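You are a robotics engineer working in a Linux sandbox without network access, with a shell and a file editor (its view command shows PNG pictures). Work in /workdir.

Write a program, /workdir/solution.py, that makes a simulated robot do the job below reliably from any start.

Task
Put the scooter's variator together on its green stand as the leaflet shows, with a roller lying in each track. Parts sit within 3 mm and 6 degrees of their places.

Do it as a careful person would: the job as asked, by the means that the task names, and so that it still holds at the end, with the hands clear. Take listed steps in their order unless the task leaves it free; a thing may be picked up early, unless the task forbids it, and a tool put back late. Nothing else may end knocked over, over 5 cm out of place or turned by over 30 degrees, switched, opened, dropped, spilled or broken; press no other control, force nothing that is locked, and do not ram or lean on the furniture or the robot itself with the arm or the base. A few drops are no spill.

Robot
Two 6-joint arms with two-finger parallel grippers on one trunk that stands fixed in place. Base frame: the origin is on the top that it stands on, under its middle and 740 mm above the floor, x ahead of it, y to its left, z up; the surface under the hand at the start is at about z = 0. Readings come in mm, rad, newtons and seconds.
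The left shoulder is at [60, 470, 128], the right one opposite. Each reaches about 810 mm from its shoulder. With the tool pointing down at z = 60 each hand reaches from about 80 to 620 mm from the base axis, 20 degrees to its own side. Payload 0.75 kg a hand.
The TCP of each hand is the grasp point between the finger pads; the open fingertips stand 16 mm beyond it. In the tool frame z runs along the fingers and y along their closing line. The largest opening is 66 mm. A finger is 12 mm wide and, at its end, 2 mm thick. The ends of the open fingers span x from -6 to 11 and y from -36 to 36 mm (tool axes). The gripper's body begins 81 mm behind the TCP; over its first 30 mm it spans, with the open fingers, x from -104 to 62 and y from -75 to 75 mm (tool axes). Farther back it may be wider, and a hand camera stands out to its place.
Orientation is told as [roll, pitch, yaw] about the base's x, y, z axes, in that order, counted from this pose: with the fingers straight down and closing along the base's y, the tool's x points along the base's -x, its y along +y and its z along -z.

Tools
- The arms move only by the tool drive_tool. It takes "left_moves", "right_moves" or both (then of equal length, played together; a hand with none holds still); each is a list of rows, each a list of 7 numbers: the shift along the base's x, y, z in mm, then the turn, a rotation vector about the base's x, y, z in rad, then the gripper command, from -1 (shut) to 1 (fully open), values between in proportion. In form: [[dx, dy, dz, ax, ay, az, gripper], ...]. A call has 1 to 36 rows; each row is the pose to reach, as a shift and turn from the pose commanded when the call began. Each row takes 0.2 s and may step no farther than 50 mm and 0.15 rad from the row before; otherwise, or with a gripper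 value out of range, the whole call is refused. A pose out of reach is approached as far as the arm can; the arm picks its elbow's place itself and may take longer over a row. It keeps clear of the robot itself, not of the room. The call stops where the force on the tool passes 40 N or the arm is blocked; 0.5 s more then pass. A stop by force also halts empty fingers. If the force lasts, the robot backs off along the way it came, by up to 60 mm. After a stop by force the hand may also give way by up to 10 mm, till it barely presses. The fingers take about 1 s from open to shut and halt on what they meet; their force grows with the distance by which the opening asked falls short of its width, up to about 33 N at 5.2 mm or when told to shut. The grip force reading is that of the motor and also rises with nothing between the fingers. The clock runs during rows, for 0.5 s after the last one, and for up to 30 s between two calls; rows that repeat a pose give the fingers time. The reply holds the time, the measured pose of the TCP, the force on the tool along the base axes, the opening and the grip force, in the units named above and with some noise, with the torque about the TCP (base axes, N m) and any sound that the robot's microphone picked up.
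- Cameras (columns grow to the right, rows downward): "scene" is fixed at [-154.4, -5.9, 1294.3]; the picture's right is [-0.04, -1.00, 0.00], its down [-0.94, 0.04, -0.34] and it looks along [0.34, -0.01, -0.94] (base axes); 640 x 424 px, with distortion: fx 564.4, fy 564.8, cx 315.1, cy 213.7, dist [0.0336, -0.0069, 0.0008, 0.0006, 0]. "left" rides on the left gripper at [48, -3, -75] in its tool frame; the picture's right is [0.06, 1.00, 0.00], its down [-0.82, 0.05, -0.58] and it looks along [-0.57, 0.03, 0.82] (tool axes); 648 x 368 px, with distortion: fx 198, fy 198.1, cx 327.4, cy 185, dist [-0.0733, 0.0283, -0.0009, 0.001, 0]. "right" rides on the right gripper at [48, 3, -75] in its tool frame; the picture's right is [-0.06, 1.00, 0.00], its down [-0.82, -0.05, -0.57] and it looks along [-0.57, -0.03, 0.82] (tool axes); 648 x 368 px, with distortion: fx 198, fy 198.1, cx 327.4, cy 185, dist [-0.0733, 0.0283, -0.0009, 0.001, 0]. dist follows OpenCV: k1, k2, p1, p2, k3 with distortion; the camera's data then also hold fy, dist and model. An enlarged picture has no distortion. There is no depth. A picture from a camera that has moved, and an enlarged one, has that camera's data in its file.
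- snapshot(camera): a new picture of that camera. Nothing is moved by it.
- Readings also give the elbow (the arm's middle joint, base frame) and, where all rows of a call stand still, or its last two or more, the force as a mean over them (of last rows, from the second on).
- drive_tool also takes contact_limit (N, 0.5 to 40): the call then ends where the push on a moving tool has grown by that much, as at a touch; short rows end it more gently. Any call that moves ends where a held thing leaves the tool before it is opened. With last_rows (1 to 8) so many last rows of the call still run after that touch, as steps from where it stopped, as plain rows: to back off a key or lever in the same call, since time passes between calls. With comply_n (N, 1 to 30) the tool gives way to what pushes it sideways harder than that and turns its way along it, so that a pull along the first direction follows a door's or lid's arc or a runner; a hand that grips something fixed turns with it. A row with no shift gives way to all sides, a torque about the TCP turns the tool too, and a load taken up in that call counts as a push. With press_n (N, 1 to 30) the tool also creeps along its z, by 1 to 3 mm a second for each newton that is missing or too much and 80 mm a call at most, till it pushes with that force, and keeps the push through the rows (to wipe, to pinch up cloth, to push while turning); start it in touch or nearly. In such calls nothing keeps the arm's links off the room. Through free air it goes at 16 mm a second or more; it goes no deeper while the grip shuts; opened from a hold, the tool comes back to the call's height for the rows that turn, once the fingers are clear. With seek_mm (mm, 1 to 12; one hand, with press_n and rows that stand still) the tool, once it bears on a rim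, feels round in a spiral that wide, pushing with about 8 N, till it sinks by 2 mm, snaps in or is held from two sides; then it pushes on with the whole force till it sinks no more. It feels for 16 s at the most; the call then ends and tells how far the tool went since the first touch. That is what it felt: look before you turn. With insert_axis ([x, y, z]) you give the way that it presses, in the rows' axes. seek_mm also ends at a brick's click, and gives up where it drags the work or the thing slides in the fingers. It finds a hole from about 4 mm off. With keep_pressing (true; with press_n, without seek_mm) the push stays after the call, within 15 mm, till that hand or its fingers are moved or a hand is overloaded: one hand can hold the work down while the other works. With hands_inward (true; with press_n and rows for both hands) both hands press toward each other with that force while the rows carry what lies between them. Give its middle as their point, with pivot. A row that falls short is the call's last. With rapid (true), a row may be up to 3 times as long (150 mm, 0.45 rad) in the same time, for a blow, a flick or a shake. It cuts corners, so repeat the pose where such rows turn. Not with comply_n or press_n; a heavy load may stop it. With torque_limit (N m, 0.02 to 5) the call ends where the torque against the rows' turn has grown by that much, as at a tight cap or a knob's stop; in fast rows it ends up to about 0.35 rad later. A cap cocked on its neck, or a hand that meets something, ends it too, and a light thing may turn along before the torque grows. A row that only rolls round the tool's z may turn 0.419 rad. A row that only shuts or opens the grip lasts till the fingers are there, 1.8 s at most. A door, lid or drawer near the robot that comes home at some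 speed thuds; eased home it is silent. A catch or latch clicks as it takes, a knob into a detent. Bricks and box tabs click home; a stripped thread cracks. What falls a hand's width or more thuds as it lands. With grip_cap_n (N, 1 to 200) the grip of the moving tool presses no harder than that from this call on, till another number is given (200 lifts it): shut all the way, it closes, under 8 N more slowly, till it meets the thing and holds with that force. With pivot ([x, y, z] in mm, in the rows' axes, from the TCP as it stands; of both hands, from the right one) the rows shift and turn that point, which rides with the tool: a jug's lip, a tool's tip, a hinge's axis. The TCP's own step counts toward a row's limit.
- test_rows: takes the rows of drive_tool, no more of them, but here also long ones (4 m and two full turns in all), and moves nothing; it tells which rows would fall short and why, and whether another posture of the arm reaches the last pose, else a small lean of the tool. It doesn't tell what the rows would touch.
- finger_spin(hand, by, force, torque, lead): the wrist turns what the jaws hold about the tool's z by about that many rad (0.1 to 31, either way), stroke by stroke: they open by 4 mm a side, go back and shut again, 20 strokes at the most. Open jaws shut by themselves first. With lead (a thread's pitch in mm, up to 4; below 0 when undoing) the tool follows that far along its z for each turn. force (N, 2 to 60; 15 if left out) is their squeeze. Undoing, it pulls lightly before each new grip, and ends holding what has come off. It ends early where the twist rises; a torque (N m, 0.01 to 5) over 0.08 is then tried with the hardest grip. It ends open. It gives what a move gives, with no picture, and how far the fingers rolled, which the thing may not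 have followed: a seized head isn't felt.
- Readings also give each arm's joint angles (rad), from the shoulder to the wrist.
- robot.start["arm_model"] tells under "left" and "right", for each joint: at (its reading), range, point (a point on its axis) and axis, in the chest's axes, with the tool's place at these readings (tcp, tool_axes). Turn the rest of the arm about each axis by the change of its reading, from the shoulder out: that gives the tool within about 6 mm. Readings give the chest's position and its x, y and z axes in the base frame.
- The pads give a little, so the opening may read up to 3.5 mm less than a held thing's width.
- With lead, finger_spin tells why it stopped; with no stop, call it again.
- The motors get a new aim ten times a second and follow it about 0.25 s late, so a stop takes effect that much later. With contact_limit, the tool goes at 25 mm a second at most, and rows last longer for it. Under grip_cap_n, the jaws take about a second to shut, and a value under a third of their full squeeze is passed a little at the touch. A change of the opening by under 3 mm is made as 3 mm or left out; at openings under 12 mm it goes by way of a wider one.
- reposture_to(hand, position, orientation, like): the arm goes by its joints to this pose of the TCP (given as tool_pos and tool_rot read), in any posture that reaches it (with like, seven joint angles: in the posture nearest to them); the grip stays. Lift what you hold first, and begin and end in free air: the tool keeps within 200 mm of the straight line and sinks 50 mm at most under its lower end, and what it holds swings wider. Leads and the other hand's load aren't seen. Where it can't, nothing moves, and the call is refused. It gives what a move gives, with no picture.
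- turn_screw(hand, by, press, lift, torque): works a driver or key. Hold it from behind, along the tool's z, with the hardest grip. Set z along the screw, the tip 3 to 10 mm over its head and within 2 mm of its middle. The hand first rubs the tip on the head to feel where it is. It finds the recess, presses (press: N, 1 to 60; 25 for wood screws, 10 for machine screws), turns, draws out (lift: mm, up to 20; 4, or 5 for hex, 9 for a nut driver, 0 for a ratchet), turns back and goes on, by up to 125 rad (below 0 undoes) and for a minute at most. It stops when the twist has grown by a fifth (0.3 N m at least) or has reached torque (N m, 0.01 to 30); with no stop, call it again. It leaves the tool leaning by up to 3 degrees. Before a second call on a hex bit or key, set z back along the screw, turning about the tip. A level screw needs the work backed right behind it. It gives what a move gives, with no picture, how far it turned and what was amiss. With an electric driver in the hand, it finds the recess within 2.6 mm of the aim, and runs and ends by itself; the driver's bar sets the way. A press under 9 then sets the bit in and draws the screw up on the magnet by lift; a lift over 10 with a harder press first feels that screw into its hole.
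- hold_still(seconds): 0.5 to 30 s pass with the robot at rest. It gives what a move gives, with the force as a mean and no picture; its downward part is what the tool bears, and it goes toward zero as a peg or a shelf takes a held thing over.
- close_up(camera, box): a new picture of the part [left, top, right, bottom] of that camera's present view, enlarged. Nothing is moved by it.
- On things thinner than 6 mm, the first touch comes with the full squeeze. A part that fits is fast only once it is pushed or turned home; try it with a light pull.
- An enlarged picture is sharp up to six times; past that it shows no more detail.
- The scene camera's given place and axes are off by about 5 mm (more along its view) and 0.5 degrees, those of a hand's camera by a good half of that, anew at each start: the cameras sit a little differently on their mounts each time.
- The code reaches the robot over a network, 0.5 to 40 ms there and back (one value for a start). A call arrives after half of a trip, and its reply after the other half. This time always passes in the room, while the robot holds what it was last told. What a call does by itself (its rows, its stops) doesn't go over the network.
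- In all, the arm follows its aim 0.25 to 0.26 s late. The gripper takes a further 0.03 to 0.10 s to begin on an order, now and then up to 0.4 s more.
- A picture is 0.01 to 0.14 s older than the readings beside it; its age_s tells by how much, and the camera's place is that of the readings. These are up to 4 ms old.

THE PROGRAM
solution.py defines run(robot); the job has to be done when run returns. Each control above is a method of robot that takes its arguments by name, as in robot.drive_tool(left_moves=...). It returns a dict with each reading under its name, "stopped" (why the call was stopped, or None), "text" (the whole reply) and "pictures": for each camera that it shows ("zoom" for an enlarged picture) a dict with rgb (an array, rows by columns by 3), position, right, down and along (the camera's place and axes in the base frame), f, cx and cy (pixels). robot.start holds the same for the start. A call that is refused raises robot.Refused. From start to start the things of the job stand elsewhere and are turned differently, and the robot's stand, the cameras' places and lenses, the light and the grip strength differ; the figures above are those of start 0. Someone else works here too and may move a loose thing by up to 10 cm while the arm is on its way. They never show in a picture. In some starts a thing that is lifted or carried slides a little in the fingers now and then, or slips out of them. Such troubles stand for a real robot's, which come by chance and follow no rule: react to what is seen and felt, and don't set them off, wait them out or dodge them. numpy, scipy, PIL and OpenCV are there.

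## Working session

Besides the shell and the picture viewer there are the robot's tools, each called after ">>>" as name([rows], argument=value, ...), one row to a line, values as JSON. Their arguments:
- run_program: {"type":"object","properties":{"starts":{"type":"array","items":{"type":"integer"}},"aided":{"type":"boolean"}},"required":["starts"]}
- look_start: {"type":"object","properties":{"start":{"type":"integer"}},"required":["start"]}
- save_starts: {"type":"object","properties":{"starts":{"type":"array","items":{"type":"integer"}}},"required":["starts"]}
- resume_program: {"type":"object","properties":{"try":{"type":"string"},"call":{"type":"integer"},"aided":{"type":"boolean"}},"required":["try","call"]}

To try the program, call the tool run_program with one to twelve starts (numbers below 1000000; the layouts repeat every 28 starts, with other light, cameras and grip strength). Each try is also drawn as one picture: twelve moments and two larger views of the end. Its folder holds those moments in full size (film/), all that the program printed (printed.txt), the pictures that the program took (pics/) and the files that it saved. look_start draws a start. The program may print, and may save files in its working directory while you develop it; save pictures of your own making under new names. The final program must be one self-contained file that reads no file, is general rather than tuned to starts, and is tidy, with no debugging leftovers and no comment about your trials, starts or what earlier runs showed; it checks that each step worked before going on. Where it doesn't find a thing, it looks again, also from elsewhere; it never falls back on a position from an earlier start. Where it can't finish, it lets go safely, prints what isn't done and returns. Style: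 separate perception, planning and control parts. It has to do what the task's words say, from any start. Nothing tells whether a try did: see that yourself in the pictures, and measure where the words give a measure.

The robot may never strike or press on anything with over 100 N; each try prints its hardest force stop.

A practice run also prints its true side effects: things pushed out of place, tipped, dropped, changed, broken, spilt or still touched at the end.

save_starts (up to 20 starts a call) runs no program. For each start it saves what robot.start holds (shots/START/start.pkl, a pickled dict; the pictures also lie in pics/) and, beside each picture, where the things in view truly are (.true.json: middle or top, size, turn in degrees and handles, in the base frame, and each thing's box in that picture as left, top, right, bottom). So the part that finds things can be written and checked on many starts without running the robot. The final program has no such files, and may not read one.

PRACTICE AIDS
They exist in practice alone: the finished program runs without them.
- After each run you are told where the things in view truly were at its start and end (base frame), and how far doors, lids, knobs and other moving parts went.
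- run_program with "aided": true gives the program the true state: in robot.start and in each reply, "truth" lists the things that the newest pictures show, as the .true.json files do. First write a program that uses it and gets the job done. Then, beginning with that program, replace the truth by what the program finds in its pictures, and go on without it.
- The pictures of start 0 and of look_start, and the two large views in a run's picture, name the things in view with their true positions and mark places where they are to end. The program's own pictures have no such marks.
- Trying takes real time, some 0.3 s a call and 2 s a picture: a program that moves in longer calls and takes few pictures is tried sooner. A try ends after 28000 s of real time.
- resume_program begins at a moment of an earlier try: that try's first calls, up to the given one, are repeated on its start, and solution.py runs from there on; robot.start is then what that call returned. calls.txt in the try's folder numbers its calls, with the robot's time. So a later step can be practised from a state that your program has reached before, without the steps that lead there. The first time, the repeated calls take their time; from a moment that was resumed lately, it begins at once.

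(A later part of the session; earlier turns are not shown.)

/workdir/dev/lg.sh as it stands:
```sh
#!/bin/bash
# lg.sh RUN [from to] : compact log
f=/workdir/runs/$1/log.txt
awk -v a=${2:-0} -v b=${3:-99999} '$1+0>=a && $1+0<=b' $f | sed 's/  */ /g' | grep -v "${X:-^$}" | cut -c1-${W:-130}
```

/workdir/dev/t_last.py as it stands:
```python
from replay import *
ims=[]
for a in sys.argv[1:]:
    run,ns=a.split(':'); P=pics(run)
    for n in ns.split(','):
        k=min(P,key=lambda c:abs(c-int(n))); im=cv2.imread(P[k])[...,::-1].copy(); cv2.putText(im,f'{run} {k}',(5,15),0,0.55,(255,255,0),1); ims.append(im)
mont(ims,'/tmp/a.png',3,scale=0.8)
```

>>> run_program(starts=[2,3,4,10,18])

```text
start 2: the program ran to its end; ended at 1951 s after 1381 calls; force stops 0; side effects: none; picture: runs/026_start2/film.png
truly, at the start (base frame, mm): pulley boss middle [247.0, -225.0, 28.0], turned 72.0 degrees; roller weight middle [71.0, 18.0, 9.0], turned 20.0 degrees; roller weight middle [105.0, -125.0, 9.0], turned 68.0 degrees; roller weight middle [225.0, 183.0, 18.0], turned -136.0 degrees; roller weight middle [106.0, 147.0, 9.0], turned 124.0 degrees; roller weight middle [84.0, -68.0, 9.0], turned 67.0 degrees; roller weight middle [188.0, 205.0, 18.0], turned 95.0 degrees; slide piece middle [293.0, 40.0, 17.0], turned 75.0 degrees; slide piece middle [319.0, 135.0, 17.0], turned 61.0 degrees; slide piece middle [413.0, 98.0, 17.0], turned 121.0 degrees; ramp plate middle [260.0, -295.0, 23.0], turned -90.0 degrees; thrust collar middle [385.0, 39.0, 13.0], turned -3.0 degrees; variator pulley middle [275.0, -80.0, 47.0], turned -90.0 degrees; variator job board middle [290.0, -80.0, 15.0], turned -90.0 degrees; leaflet middle [566.0, -54.0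, 133.0], turned -91.0 degrees
truly, at the end (base frame, mm): pulley boss middle [275.0, -80.0, 44.0], turned 108.0 degrees; roller weight middle [263.0, -58.0, 54.0], turned 120.0 degrees; roller weight middle [299.0, -80.0, 54.0], turned 0.0 degrees; roller weight middle [263.0, -101.0, 54.0], turned -120.0 degrees; roller weight middle [251.0, -80.0, 54.0], turned 0.0 degrees; roller weight middle [288.0, -58.0, 54.0], turned 62.0 degrees; roller weight middle [287.0, -101.0, 54.0], turned 120.0 degrees; slide piece middle [305.0, -62.0, 62.0], turned 30.0 degrees; slide piece middle [245.0, -63.0, 62.0], turned 150.0 degrees; slide piece middle [275.0, -115.0, 62.0], turned -90.0 degrees; ramp plate middle [270.0, -152.0, 46.0], turned -84.0 degrees; thrust collar middle [385.0, 39.0, 13.0], turned -3.0 degrees; yellow cloth middle [254.0, -577.0, 20.0], its own corners [[322.0, -480.0, 1.0], [249.0, -541.0, 1.0], [116.0, -579.0, 1.0], [356.0, -653.0, 1.0]], 32% lying open; variator pulley middle [275.0, -80.0, 47.0], turned -90.0 degrees; variator job board middle [290.0, -80.0, 15.0], turned -90.0 degrees
Setback: the held thing left the tool (injected)
Setback: the held thing left the tool (injected)
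Setback: the held thing left the tool (injected)
Setback: the held thing left the tool (injected)
Setback: no loose plate is in sight
Setback: no loose plate is in sight
Setback: no loose plate is in sight
Setback: no loose plate is in sight
Setback: no loose plate is in sight
Setback: no loose plate is in sight
Setback: no loose plate is in sight
Setback: no loose plate is in sight
Not done; still to be fitted: plate, collar

start 3: the program ran to its end; ended at 2045 s after 1449 calls; force stops 0; side effects: none; picture: runs/026_start3/film.png
truly, at the start (base frame, mm): pulley boss middle [149.0, -111.0, 19.0], turned -71.0 degrees; roller weight middle [282.0, -313.0, 18.0], turned 131.0 degrees; roller weight middle [190.0, -1.0, 9.0], turned -121.0 degrees; roller weight middle [284.0, 82.0, 18.0], turned -153.0 degrees; roller weight middle [226.0, -121.0, 18.0], turned -137.0 degrees; roller weight middle [223.0, -228.0, 18.0], turned 148.0 degrees; roller weight middle [207.0, 85.0, 18.0], turned -60.0 degrees; slide piece middle [440.0, -68.0, 17.0], turned -167.0 degrees; slide piece middle [455.0, 84.0, 17.0], turned 25.0 degrees; slide piece middle [362.0, 99.0, 17.0], turned 42.0 degrees; ramp plate middle [310.0, -395.0, 23.0], turned -90.0 degrees; thrust collar middle [445.0, -103.0, 13.0], turned -6.0 degrees; variator pulley middle [325.0, -180.0, 47.0], turned -90.0 degrees; variator job board middle [340.0, -180.0, 15.0], turned -90.0 degrees; leaflet middle [619.0, -142.0, 133.0], turned -88.0 degrees
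truly, at the end (base frame, mm): pulley boss middle [325.0, -180.0, 44.0], turned 90.0 degrees; roller weight middle [349.0, -180.0, 54.0], turned 0.0 degrees; roller weight middle [301.0, -180.0, 54.0], turned -180.0 degrees; roller weight middle [337.0, -201.0, 54.0], turned -60.0 degrees; roller weight middle [313.0, -158.0, 54.0], turned -60.0 degrees; roller weight middle [337.0, -159.0, 54.0], turned -120.0 degrees; roller weight middle [313.0, -200.0, 54.0], turned -120.0 degrees; slide piece middle [356.0, -162.0, 62.0], turned 30.0 degrees; slide piece middle [325.0, -215.0, 62.0], turned -90.0 degrees; slide piece middle [295.0, -162.0, 62.0], turned 150.0 degrees; ramp plate middle [321.0, -249.0, 48.0], turned -81.0 degrees; thrust collar middle [445.0, -103.0, 13.0], turned -6.0 degrees; variator pulley middle [325.0, -180.0, 47.0], turned -90.0 degrees; variator job board middle [340.0, -180.0, 15.0], turned -90.0 degrees; yellow cloth middle [304.0, -678.0, 20.0], its own corners [[371.0, -580.0, 1.0], [299.0, -641.0, 1.0], [166.0, -679.0, 1.0], [406.0, -753.0, 1.0]], 32% lying open; leaflet middle [619.0, -142.0, 133.0], turned -88.0 degrees
Setback: the held thing left the tool (injected)
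Setback: the held thing left the tool (injected)
Setback: a roller is not where it was
Setback: the held thing left the tool (injected)
Setback: the held thing left the tool (injected)
Setback: no loose plate is in sight
Setback: no loose plate is in sight
Setback: no loose plate is in sight
Setback: no loose plate is in sight
Setback: no loose plate is in sight
Setback: no loose plate is in sight
Setback: no loose plate is in sight
Setback: no loose plate is in sight
Not done; still to be fitted: plate, collar

start 4: the program ran to its end; ended at 913 s after 1044 calls; force stops 0; side effects: none; picture: runs/026_start4/film.png
truly, at the start (base frame, mm): pulley boss middle [160.0, -240.0, 19.0], turned 133.0 degrees; roller weight middle [217.0, -319.0, 18.0], turned -115.0 degrees; roller weight middle [158.0, 5.0, 9.0], turned 89.0 degrees; roller weight middle [235.0, 107.0, 18.0], turned -48.0 degrees; roller weight middle [155.0, 51.0, 9.0], turned -112.0 degrees; roller weight middle [110.0, -177.0, 9.0], turned -31.0 degrees; roller weight middle [347.0, 97.0, 18.0], turned -168.0 degrees; slide piece middle [436.0, -140.0, 17.0], turned 82.0 degrees; slide piece middle [458.0, 64.0, 17.0], turned 40.0 degrees; slide piece middle [361.0, 70.0, 17.0], turned -15.0 degrees; ramp plate middle [310.0, -395.0, 23.0], turned -90.0 degrees; thrust collar middle [434.0, -365.0, 13.0], turned -117.0 degrees; variator pulley middle [325.0, -180.0, 47.0], turned -90.0 degrees; variator job board middle [340.0, -180.0, 15.0], turned -90.0 degrees; leaflet middle [605.0, -207.0, 133.0], turned -89.0 degrees
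truly, at the end (base frame, mm): roller weight middle [217.0, -319.0, 18.0], turned -115.0 degrees; roller weight middle [158.0, 5.0, 9.0], turned 89.0 degrees; roller weight middle [235.0, 107.0, 18.0], turned -48.0 degrees; roller weight middle [155.0, 51.0, 9.0], turned -112.0 degrees; roller weight middle [110.0, -177.0, 9.0], turned -31.0 degrees; roller weight middle [347.0, 97.0, 18.0], turned -168.0 degrees; slide piece middle [436.0, -140.0, 17.0], turned 82.0 degrees; slide piece middle [458.0, 64.0, 17.0], turned 40.0 degrees; slide piece middle [361.0, 70.0, 17.0], turned -15.0 degrees; ramp plate middle [310.0, -395.0, 23.0], turned -90.0 degrees; thrust collar middle [434.0, -365.0, 13.0], turned -117.0 degrees; variator pulley middle [325.0, -180.0, 47.0], turned -90.0 degrees; variator job board middle [340.0, -180.0, 15.0], turned -90.0 degrees; yellow cloth middle [304.0, -677.0, 20.0], its own corners [[372.0, -580.0, 1.0], [300.0, -641.0, 1.0], [166.0, -679.0, 1.0], [406.0, -753.0, 1.0]], 32% lying open; leaflet middle [605.0, -207.0, 133.0], turned -89.0 degrees
Setback: the held thing left the tool (injected)
Setback: a boss is not where it was
Setback: a boss is not where it was
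Setback: a boss is not where it was
Setback: a boss is not where it was
Setback: a boss is not where it was
Setback: a boss is not where it was
Setback: a boss is not where it was
Setback: a boss is not where it was
Not done; still to be fitted: boss, roller, roller, roller, roller, roller, roller, slide, slide, slide, plate, collar

start 10: the program ran to its end; ended at 2339 s after 1574 calls; force stops 0; side effects: none; picture: runs/026_start10/film.png
truly, at the start (base frame, mm): pulley boss middle [234.0, 63.0, 29.0], turned -94.0 degrees; roller weight middle [214.0, -59.0, 18.0], turned -48.0 degrees; roller weight middle [185.0, -1.0, 7.0], turned 122.0 degrees; roller weight middle [195.0, 212.0, 9.0], turned 65.0 degrees; roller weight middle [183.0, -164.0, 7.0], turned -57.0 degrees; roller weight middle [173.0, 159.0, 9.0], turned 18.0 degrees; roller weight middle [241.0, 196.0, 18.0], turned -59.0 degrees; slide piece middle [433.0, 39.0, 17.0], turned 151.0 degrees; slide piece middle [443.0, 209.0, 17.0], turned -158.0 degrees; slide piece middle [365.0, 149.0, 17.0], turned -122.0 degrees; ramp plate middle [310.0, -295.0, 23.0], turned -90.0 degrees; thrust collar middle [364.0, -221.0, 13.0], turned -173.0 degrees; yellow cloth middle [304.0, -578.0, 20.0], its own corners [[371.0, -480.0, 1.0], [299.0, -541.0, 1.0], [166.0, -579.0, 1.0], [406.0, -653.0, 1.0]], 32% lying open; variator pulley middle [325.0, -80.0, 47.0], turned -90.0 degrees; variator job board middle [340.0, -80.0, 15.0], turned -90.0 degrees
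truly, at the end (base frame, mm): pulley boss middle [325.0, -80.0, 44.0], turned -39.0 degrees; roller weight middle [349.0, -80.0, 54.0], turned -180.0 degrees; roller weight middle [313.0, -59.0, 54.0], turned 121.0 degrees; roller weight middle [300.0, -80.0, 54.0], turned 0.0 degrees; roller weight middle [337.0, -59.0, 54.0], turned -120.0 degrees; roller weight middle [338.0, -101.0, 54.0], turned 120.0 degrees; roller weight middle [313.0, -100.0, 54.0], turned -120.0 degrees; slide piece middle [355.0, -62.0, 62.0], turned 30.0 degrees; slide piece middle [325.0, -115.0, 62.0], turned -90.0 degrees; slide piece middle [295.0, -62.0, 62.0], turned 150.0 degrees; ramp plate middle [316.0, -151.0, 46.0], turned -81.0 degrees; thrust collar middle [364.0, -221.0, 13.0], turned -173.0 degrees; yellow cloth middle [304.0, -578.0, 20.0], its own corners [[371.0, -480.0, 1.0], [299.0, -541.0, 1.0], [166.0, -579.0, 1.0], [406.0, -653.0, 1.0]], 32% lying open; variator pulley middle [325.0, -80.0, 47.0], turned -90.0 degrees; variator job board middle [340.0, -80.0, 15.0], turned -90.0 degrees
Setback: the held thing left the tool (injected)
Setback: a pose is out of the left arm's reach
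Setback: a pose is out of the left arm's reach
Setback: the held thing left the tool (injected)
Setback: a roller looks different each time
Setback: a roller looks different each time
Setback: a roller looks different each time
Setback: the held thing left the tool (injected)
Setback: the held thing left the tool (injected)
Setback: the held thing left the tool (injected)
Setback: no loose plate is in sight
Setback: no loose plate is in sight
Setback: no loose plate is in sight
Setback: no loose plate is in sight
Setback: no loose plate is in sight
Setback: no loose plate is in sight
Setback: no loose plate is in sight
Not done; still to be fitted: plate, collar

start 18: the program ran to its end; ended at 1074 s after 724 calls; force stops 0; side effects: none; picture: runs/026_start18/film.png
truly, at the start (base frame, mm): pulley boss middle [214.0, -93.0, 28.0], turned 89.0 degrees; roller weight middle [283.0, -29.0, 18.0], turned 115.0 degrees; roller weight middle [210.0, -245.0, 18.0], turned 158.0 degrees; roller weight middle [283.0, 67.0, 18.0], turned -38.0 degrees; roller weight middle [213.0, -3.0, 18.0], turned 121.0 degrees; roller weight middle [245.0, 47.0, 18.0], turned 87.0 degrees; roller weight middle [320.0, 102.0, 18.0], turned 138.0 degrees; slide piece middle [492.0, -86.0, 6.0], turned 177.0 degrees; slide piece middle [470.0, -1.0, 17.0], turned -153.0 degrees; slide piece middle [363.0, 65.0, 17.0], turned 85.0 degrees; ramp plate middle [310.0, -395.0, 23.0], turned -90.0 degrees; thrust collar middle [463.0, -331.0, 13.0], turned 145.0 degrees; variator pulley middle [325.0, -180.0, 47.0], turned -90.0 degrees; variator job board middle [340.0, -180.0, 15.0], turned -90.0 degrees; leaflet middle [611.0, -193.0, 133.0], turned -92.0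 degrees
truly, at the end (base frame, mm): pulley boss middle [325.0, -180.0, 44.0], turned 16.0 degrees; roller weight middle [313.0, -159.0, 54.0], turned 120.0 degrees; roller weight middle [349.0, -180.0, 54.0], turned 180.0 degrees; roller weight middle [313.0, -201.0, 54.0], turned -120.0 degrees; roller weight middle [337.0, -159.0, 54.0], turned 60.0 degrees; roller weight middle [300.0, -180.0, 54.0], turned 0.0 degrees; roller weight middle [337.0, -202.0, 54.0], turned -60.0 degrees; slide piece middle [356.0, -162.0, 62.0], turned 30.0 degrees; slide piece middle [325.0, -215.0, 62.0], turned -90.0 degrees; slide piece middle [294.0, -162.0, 62.0], turned 150.0 degrees; ramp plate middle [325.0, -180.0, 69.0], turned -91.0 degrees; thrust collar middle [323.0, -237.0, 23.0], turned -157.0 degrees; variator pulley middle [325.0, -180.0, 47.0], turned -90.0 degrees; variator job board middle [340.0, -180.0, 15.0], turned -90.0 degrees; yellow cloth middle [304.0, -677.0, 20.0], its own corners [[372.0, -580.0, 1.0], [300.0, -641.0, 1.0], [166.0, -679.0, 1.0], [406.0, -753.0, 1.0]], 32% lying open; leaflet middle [611.0, -193.0, 133.0], turned -92.0 degrees
Setback: the held thing left the tool (injected)
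Setback: the held thing left the tool (injected)
Setback: a boss is not where it was
Setback: a boss is not where it was
Setback: the held thing left the tool (injected)
Setback: a slide is not where it was
Setback: the held thing left the tool (injected)
Setback: the held thing left the tool (injected)
Setback: the held thing left the tool (injected)
Setback: the held thing left the tool (injected)
Setback: there is no way to take a collar
Setback: there is no way to take a collar
Setback: there is no way to take a collar
Setback: no loose collar is in sight
Setback: there is no way to take a collar
Setback: there is no way to take a collar
Setback: there is no way to take a collar
Not done; still to be fitted: collar
```

```bash
cd /workdir; for r in 2 3 4 10 18; do echo == $r; grep "INJECT drop\|stray .*-> (\|rec \(plate\|boss\|collar\).*-> (" runs/026_start$r/log.txt | sed 's/  */ /g; s/INJECT//; s/ yaw [-0-9]*//' | awk '$1>50' | cut -c1-100 | head -16; done
```

```text
== 2
 61 54  drop boss (-23,-118,99)
 72 61 rec boss (-23,-117,20) -> (-22.7,-117.0,27.7) z(0.0,0.0,1.0) fit 0.67 312 col 0.80
 80 75  drop boss (-22,-98,101)
 98 83 rec boss (-13,-88,14) -> (-20.9,-98.2,28.7) z(0.0,-0.0,1.0) fit 0.75 618 col 0.80
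297 400  drop slide (-35,24,110)
404 584  drop plate (-6,-75,96)
== 3
 61 55  drop boss (-57,22,105)
 71 62 rec boss (-49,4,20) -> (-58.4,20.7,37.9) z(0.0,0.0,1.0) fit 0.58 315 col 0.80
 79 79  drop boss (-13,3,127)
127 97 stray boss (1,0,63) -> (-1.0,-2.4,81.1) z(0.1,0.1,1.0) fit 0.60 795 col 0.80
131 97 stray boss (-27,0,63) -> (-21.7,-16.9,66.0) z(-0.6,0.8,0.0) fit 0.87 341 col 0.80
132 97 stray boss (-13,-24,63) -> (-21.7,-16.8,66.0) z(0.6,-0.8,-0.0) fit 0.86 333 col 0.80
136 120 hovstray boss (-22,-17,66) -> (-21.8,-17.3,65.4) z(-0.6,0.8,-0.0) fit 0.80 621 col 0.00
404 575  drop slide (1,-36,91)
433 596 stray slide (1,-28,63) -> (0.4,-31.2,63.9) z(0.0,0.6,-0.8) fit 0.76 359 col 0.77
436 602 hovstray slide (0,-31,64) -> (0.3,-30.6,64.0) z(0.0,0.6,-0.8) fit 0.81 328 col 0.00
493 686  drop plate (-6,-70,95)
== 4
 60 57  drop boss (-55,-20,101)
143 120 stray boss (-28,-0,62) -> (-34.3,-7.4,52.5) z(-0.9,0.5,-0.2) fit 0.60 285 col 0.80
145 120 stray boss (14,-25,62) -> (9.4,-19.8,52.8) z(-0.5,0.9,-0.2) fit 0.56 213 col 0.80
148 150 hovstray boss (-34,-7,53) -> (-35.2,-8.3,57.5) z(-0.8,0.5,-0.2) fit 0.51 573 col 0.00
230 225 stray boss (-28,-0,62) -> (-29.2,-2.4,58.8) z(1.0,-0.0,-0.2) fit 0.59 401 col 0.80
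466 406 rec boss (-103,311,20) -> (-102.0,304.8,20.4) z(1.0,0.0,0.1) fit 0.62 188 col 0.80
490 428 rec boss (-116,302,14) -> (-112.7,290.1,22.7) z(0.0,1.0,-0.0) fit 0.58 412 col 0.80
694 598 rec boss (-118,306,14) -> (-101.3,303.0,19.9) z(1.0,0.0,0.1) fit 0.57 344 col 0.80
758 673 stray boss (-28,-0,62) -> (-35.8,-7.5,56.5) z(-0.9,0.5,-0.2) fit 0.55 244 col 0.80
996 856 rec boss (-118,306,14) -> (-101.4,304.7,19.5) z(1.0,0.0,0.1) fit 0.55 364 col 0.80
1038 886 stray boss (15,-24,63) -> (0.2,-26.2,77.4) z(0.9,0.5,0.1) fit 0.58 402 col 0.80
== 10
 56 51  drop boss (-53,84,91)
146 145 rec boss (-55,99,14) -> (-52.7,116.8,18.6) z(-0.0,1.0,-0.0) fit 0.71 400 col 0.80
173 205  drop boss (-130,44,80)
184 213 rec boss (-158,29,20) -> (-155.9,38.2,18.5) z(-0.0,0.0,1.0) fit 0.61 287 col 0.80
571 923  drop slide (-35,22,115)
693 1130  drop plate (-10,-108,92)
703 1138 rec plate (-12,-115,20) -> (-10.0,-109.3,15.9) z(-0.0,-0.1,1.0) fit 0.75 775 col 0.80
711 1153  drop plate (-9,-73,102)
== 18
 53 51  drop boss (-81,66,101)
 63 60 rec boss (-77,57,20) -> (-81.3,65.2,27.8) z(0.0,0.0,1.0) fit 0.62 305 col 0.80
 71 74  drop boss (-53,44,105)
 82 83 rec boss (-45,40,20) -> (-55.0,43.0,37.8) z(0.0,0.0,1.0) fit 0.74 326 col 0.80
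 94 95 rec boss (-47,39,20) -> (-54.9,43.2,37.8) z(0.0,0.0,1.0) fit 0.71 324 col 0.80
114 130 rec boss (-47,43,20) -> (-54.9,43.3,37.9) z(0.0,-0.0,1.0) fit 0.73 329 col 0.80
419 652  drop slide (-1,-41,111)
517 803  drop plate (-10,-108,89)
527 811 rec plate (-13,-112,20) -> (-11.2,-108.6,14.8) z(0.0,-0.1,1.0) fit 0.76 769 col 0.80
535 826  drop plate (-10,-109,100)
545 834 rec plate (-14,-110,20) -> (-12.0,-106.8,15.2) z(0.0,-0.1,1.0) fit 0.77 767 col 0.80
577 884  drop collar (66,-75,81)
586 892 rec collar (74,-85,14) -> (74.0,-84.1,21.6) z(-0.6,0.8,0.0) fit 0.60 318 col 0.95
608 942  drop collar (-4,-64,93)
617 951 rec collar (7,-50,14) -> (-3.5,-57.1,23.0) z(0.0,0.0,1.0) fit 0.74 546 col 0.95
622 954 rec collar (8,-51,14) -> (-3.5,-57.3,23.1) z(0.0,0.0,1.0) fit 0.76 535 col 0.94
```

```bash
cd /workdir; X="trim\|down\|align" dev/lg.sh 026_start10 146 175 | head -24; echo ...; n=$(grep -m1 "looks different" runs/026_start10/log.txt | awk '{print $1}'); X="trim\|down\|align" dev/lg.sh 026_start10 $((n-20)) $((n+6))
```

```text
146 145 rec boss (-55,99,14) -> (-52.7,116.8,18.6) z(-0.0,1.0,-0.0) yaw -3 fit 0.71 400 col 0.80
147 152 PRINT Setback: a pose is out of the left arm's reach
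148 153 PRINT Setback: a pose is out of the left arm's reach
150 156 PLAN boss left lean 45 open 32 cost 1.97 tips (-53,125,18) spot (-197,61,0) way 1
152 164 hov boss (-53,117,19) -> (-53.1,115.1,20.1) z(-0.0,1.0,-0.0) yaw -5 fit 0.82 778 col 0.80
153 164 PLAN boss left lean 50 open 32 cost 1.91 tips (-53,121,18) spot (-197,61,0) way 1
155 172 lower (-0.7,-0.9,-0.2) z 17.7 F (1,-1,-2)
156 174 grip 0.0 -> 19.7
159 182 held boss d(0.6,0.2,-0.6) turn(0.3,0.3,-1.4) w 19.7 best 0.91
160 184 lower (0.3,-1.5,3.4) z 27.3 F (1,-2,2)
161 185 dip (0.8,-2.0,5.6) z 27.6 F (-0,-0,2)
162 186 grip 28.0 -> 27.7
165 192 PLAN boss right lean 0 open 32 cost 0.15 tips (-196,59,34) spot False way 1
167 196 hov boss (-196,59,22) -> (-197.2,64.8,19.8) z(0.0,0.0,1.0) yaw -144 fit 0.87 785 col 0.80
168 196 PLAN boss right lean 0 open 32 cost 0.01 tips (-197,65,31) spot False way 1
170 202 lower (0.6,-0.6,0.1) z 31.4 F (-1,0,-2)
171 203 grip 0.0 -> 19.7
173 205 INJECT drop boss (-130,44,80)
175 208 PRINT Setback: the held thing left the tool (injected)
...
312 433 hov roller (-155,236,10) -> (-155.1,235.9,9.5) z(-0.3,1.0,-0.0) yaw -133 fit 0.71 744 col 0.90
314 438 test_rows 1 is at the shoulder); short by 20.0 mm and 5.463 rad; no clear posture reaches the last p
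315 438 test_rows 1 is at the shoulder); short by 20.0 mm and 5.463 rad; no clear posture reaches the last p
315 438 PLAN roller left lean 0 open 29 cost 0.14 tips (-155,236,6) spot (-173,61,0) way 1
317 445 hov roller (-155,236,10) -> (-155.1,235.8,9.5) z(-0.3,1.0,-0.0) yaw -132 fit 0.71 745 col 0.89
319 450 test_rows 1 is at the shoulder); short by 20.0 mm and 5.445 rad; no clear posture reaches the last p
320 450 test_rows 1 is at the shoulder); short by 20.0 mm and 5.445 rad; no clear posture reaches the last p
320 450 PLAN roller left lean 0 open 29 cost 0.14 tips (-155,236,6) spot (-173,61,0) way 1
322 457 hov roller (-155,236,9) -> (-155.1,235.8,9.6) z(-0.3,1.0,-0.0) yaw -136 fit 0.72 746 col 0.90
324 461 test_rows 1 is at the shoulder); short by 20.0 mm and 5.463 rad; no clear posture reaches the last p
325 461 test_rows 1 is at the shoulder); short by 20.0 mm and 5.463 rad; no clear posture reaches the last p
325 461 PLAN roller left lean 0 open 29 cost 0.14 tips (-155,236,6) spot (-173,61,0) way 1
327 469 hov roller (-155,236,10) -> (-155.1,235.9,9.6) z(-0.3,1.0,-0.0) yaw -136 fit 0.70 745 col 0.90
329 473 test_rows 1 is at the shoulder); short by 20.0 mm and 5.463 rad; no clear posture reaches the last p
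330 473 test_rows 1 is at the shoulder); short by 20.0 mm and 5.463 rad; no clear posture reaches the last p
330 473 PLAN roller left lean 0 open 29 cost 0.14 tips (-155,236,6) spot (-173,61,0) way 1
332 481 hov roller (-155,236,10) -> (-155.2,235.8,9.5) z(-0.3,1.0,-0.0) yaw 4 fit 0.73 742 col 0.90
332 481 PRINT Setback: a roller looks different each time
335 483 PLAN roller left lean 0 open 25 cost 0.03 tips (-85,274,15) spot (-173,61,0) way 1
337 488 hov roller (-85,274,18) -> (-87.6,273.6,18.8) z(0.9,0.5,-0.0) yaw -167 fit 0.87 381 col 1.00
```

```bash
cd /workdir; X="trim\|down\|align" dev/lg.sh 026_start18 82 125 | head -24; X="trim\|down\|align" dev/lg.sh 026_start4 60 100 | head -12; cd dev; export OMP_NUM_THREADS=1; sed -i 's/cv2.imread(P\[k\])\[...,::-1\].copy()/cv2.imread(P[k])/' t_last.py; python t_last.py 026_start4:67,68,69,100 026_start2:412,413,425 026_start18:86,98
```

```text
 82 83 rec boss (-45,40,20) -> (-55.0,43.0,37.8) z(0.0,0.0,1.0) yaw 11 fit 0.74 326 col 0.80
 83 83 PLAN boss right lean 0 open 32 cost 0.19 tips (-55,43,49) spot False way 1
 85 89 hov boss (-55,43,38) -> None fit 0.86 813 col 0.00
 85 89 PRINT Setback: a boss is not where it was
 90 95 grip 66.0 -> 66.0
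 92 95 rec boss (13,3,20) -> None fit 0.00 0 col 0.00
 93 95 rec boss (33,291,20) -> None fit 0.36 210 col 0.00
 94 95 rec boss (-47,39,20) -> (-54.9,43.2,37.8) z(0.0,0.0,1.0) yaw -6 fit 0.71 324 col 0.80
 95 95 PLAN boss right lean 0 open 32 cost 0.25 tips (-55,43,43) spot (-5,-127,9) way 1
 97 103 hov boss (-55,43,38) -> (-54.7,44.1,38.8) z(-0.0,0.0,1.0) yaw 0 fit 0.92 813 col 0.80
 98 103 PLAN boss right lean 0 open 32 cost 0.15 tips (-55,44,44) spot (-5,-127,9) way 2
100 110 hov boss (-55,44,39) -> (-54.3,43.7,38.9) z(0.0,0.0,1.0) yaw 1 fit 0.83 818 col 0.80
101 110 PLAN boss right lean 0 open 32 cost 0.27 tips (-54,44,44) spot (-5,-127,9) way 2
103 117 hov boss (-54,44,39) -> (-54.6,43.6,38.8) z(0.0,0.0,1.0) yaw -1 fit 0.91 805 col 0.80
104 117 PLAN boss right lean 0 open 32 cost 0.15 tips (-55,44,44) spot (-5,-127,9) way 1
106 123 hov boss (-55,44,39) -> None fit 0.84 811 col 0.00
106 123 PRINT Setback: a boss is not where it was
111 130 grip 66.0 -> 66.0
113 130 rec boss (13,3,20) -> None fit 0.00 0 col 0.00
114 130 rec boss (-47,43,20) -> (-54.9,43.3,37.9) z(0.0,-0.0,1.0) yaw 1 fit 0.73 329 col 0.80
115 130 PLAN boss right lean -10 open 32 cost 0.53 tips (-54,43,43) spot (-5,-127,9) way 1
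117 138 hov boss (-55,43,38) -> (-54.3,43.3,38.7) z(0.0,0.0,1.0) yaw 3 fit 0.93 846 col 0.80
118 138 PLAN boss right lean 0 open 32 cost 0.13 tips (-54,43,44) spot (-5,-127,9) way 2
120 146 lower (1.3,0.2,-0.1) z 44.1 F (3,4,-0)
 60 57 INJECT drop boss (-55,-20,101)
 62 59 PRINT Setback: the held thing left the tool (injected)
 67 65 grip 66.0 -> 65.5
 69 65 rec boss (14,13,20) -> None fit 0.00 0 col 0.00
 70 65 rec boss (162,-131,20) -> None fit 0.33 203 col 0.00
 71 65 rec boss (11,3,14) -> None fit 0.00 0 col 0.00
 72 65 rec boss (31,10,14) -> None fit 0.00 0 col 0.00
 73 65 rec boss (15,30,14) -> None fit 0.00 0 col 0.00
 74 65 rec boss (11,3,14) -> None fit 0.00 0 col 0.00
 75 65 rec boss (31,10,14) -> None fit 0.00 0 col 0.00
 76 65 rec boss (14,30,14) -> None fit 0.00 0 col 0.00
 77 65 rec boss (67,72,14) -> None fit 0.74 64 col 0.00
```

View /tmp/a.png

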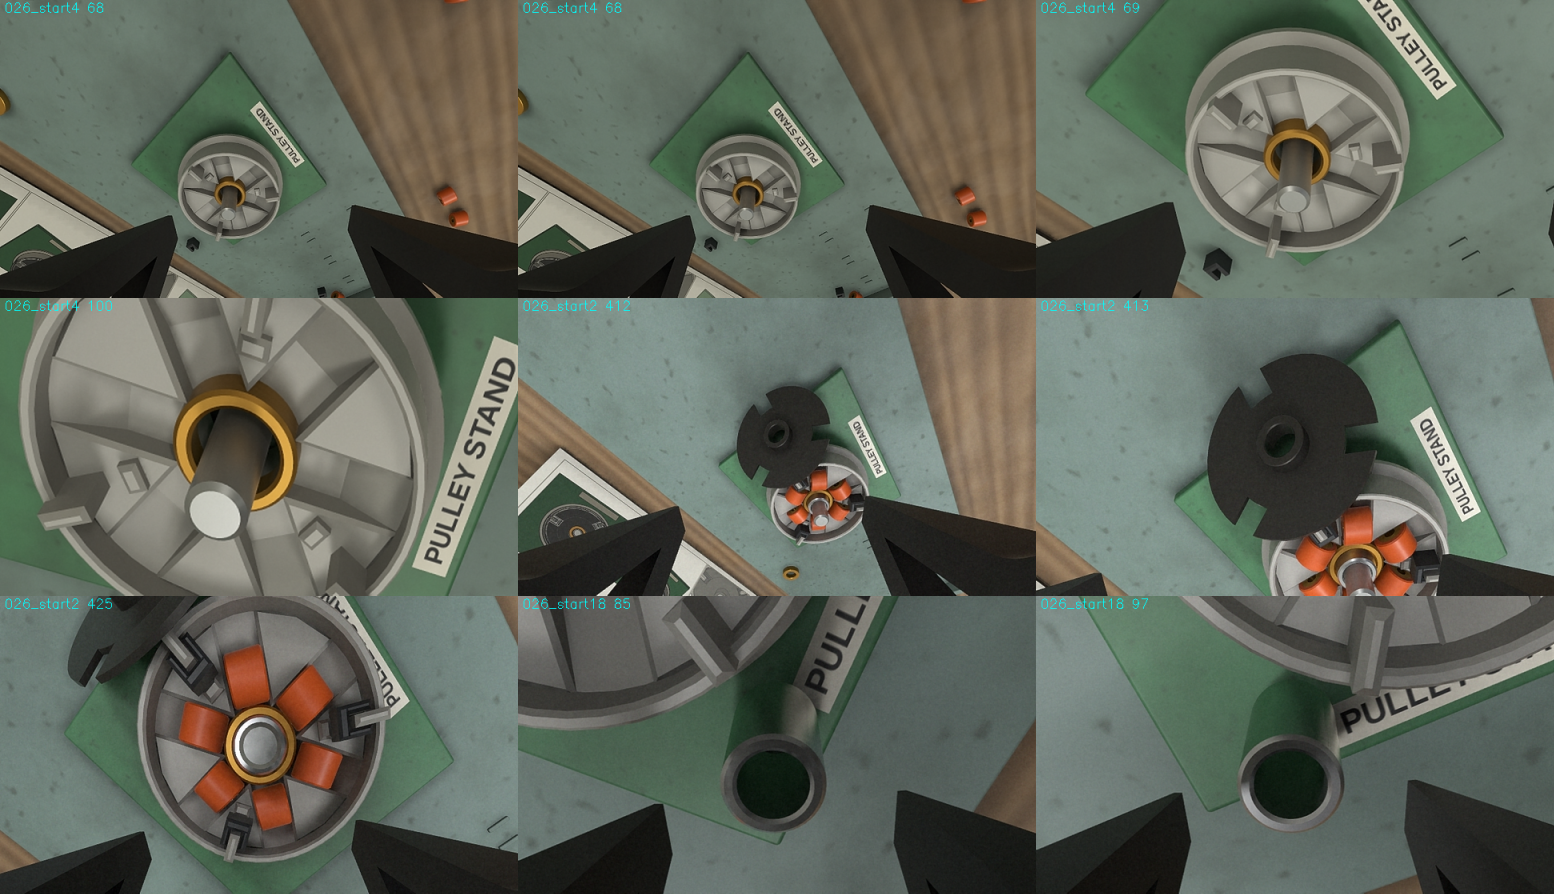

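```bash
cd /workdir && wc -l src/*.py && ls runs 2>/dev/null | tail -5; ls; cat dev/lg.sh; cat dev/build.py
```

```text
    9 src/0_head.py
  155 src/a_geometry.py
  156 src/b_shapes.py
  210 src/c_vision.py
  261 src/d_finders.py
   79 src/e_chain.py
   67 src/f_calibration.py
   63 src/g_terrain.py
  246 src/h_plans.py
  291 src/i_arm.py
  401 src/j_job.py
 1938 total
026_start10
026_start18
026_start2
026_start3
026_start4
backup
dev
pics
runs
shots
solution.py
src
start0
#!/bin/bash
# lg.sh RUN [from to] : compact log
f=/workdir/runs/$1/log.txt
awk -v a=${2:-0} -v b=${3:-99999} '$1+0>=a && $1+0<=b' $f | sed 's/  */ /g' | grep -v "${X:-^$}" | cut -c1-${W:-130}
import glob,sys
src='\n\n'.join(open(f).read().rstrip('\n')+'\n' for f in sorted(glob.glob('/workdir/src/*.py')))
if 'final' not in sys.argv: src+=open('/workdir/dev/tail.py').read()
for a in sys.argv[1:]:
    if a.endswith('.py'): src+=open(a).read()
open('/workdir/solution.py','w').write(src); compile(src,'solution.py','exec'); print(src.count('\n'),'lines')
```

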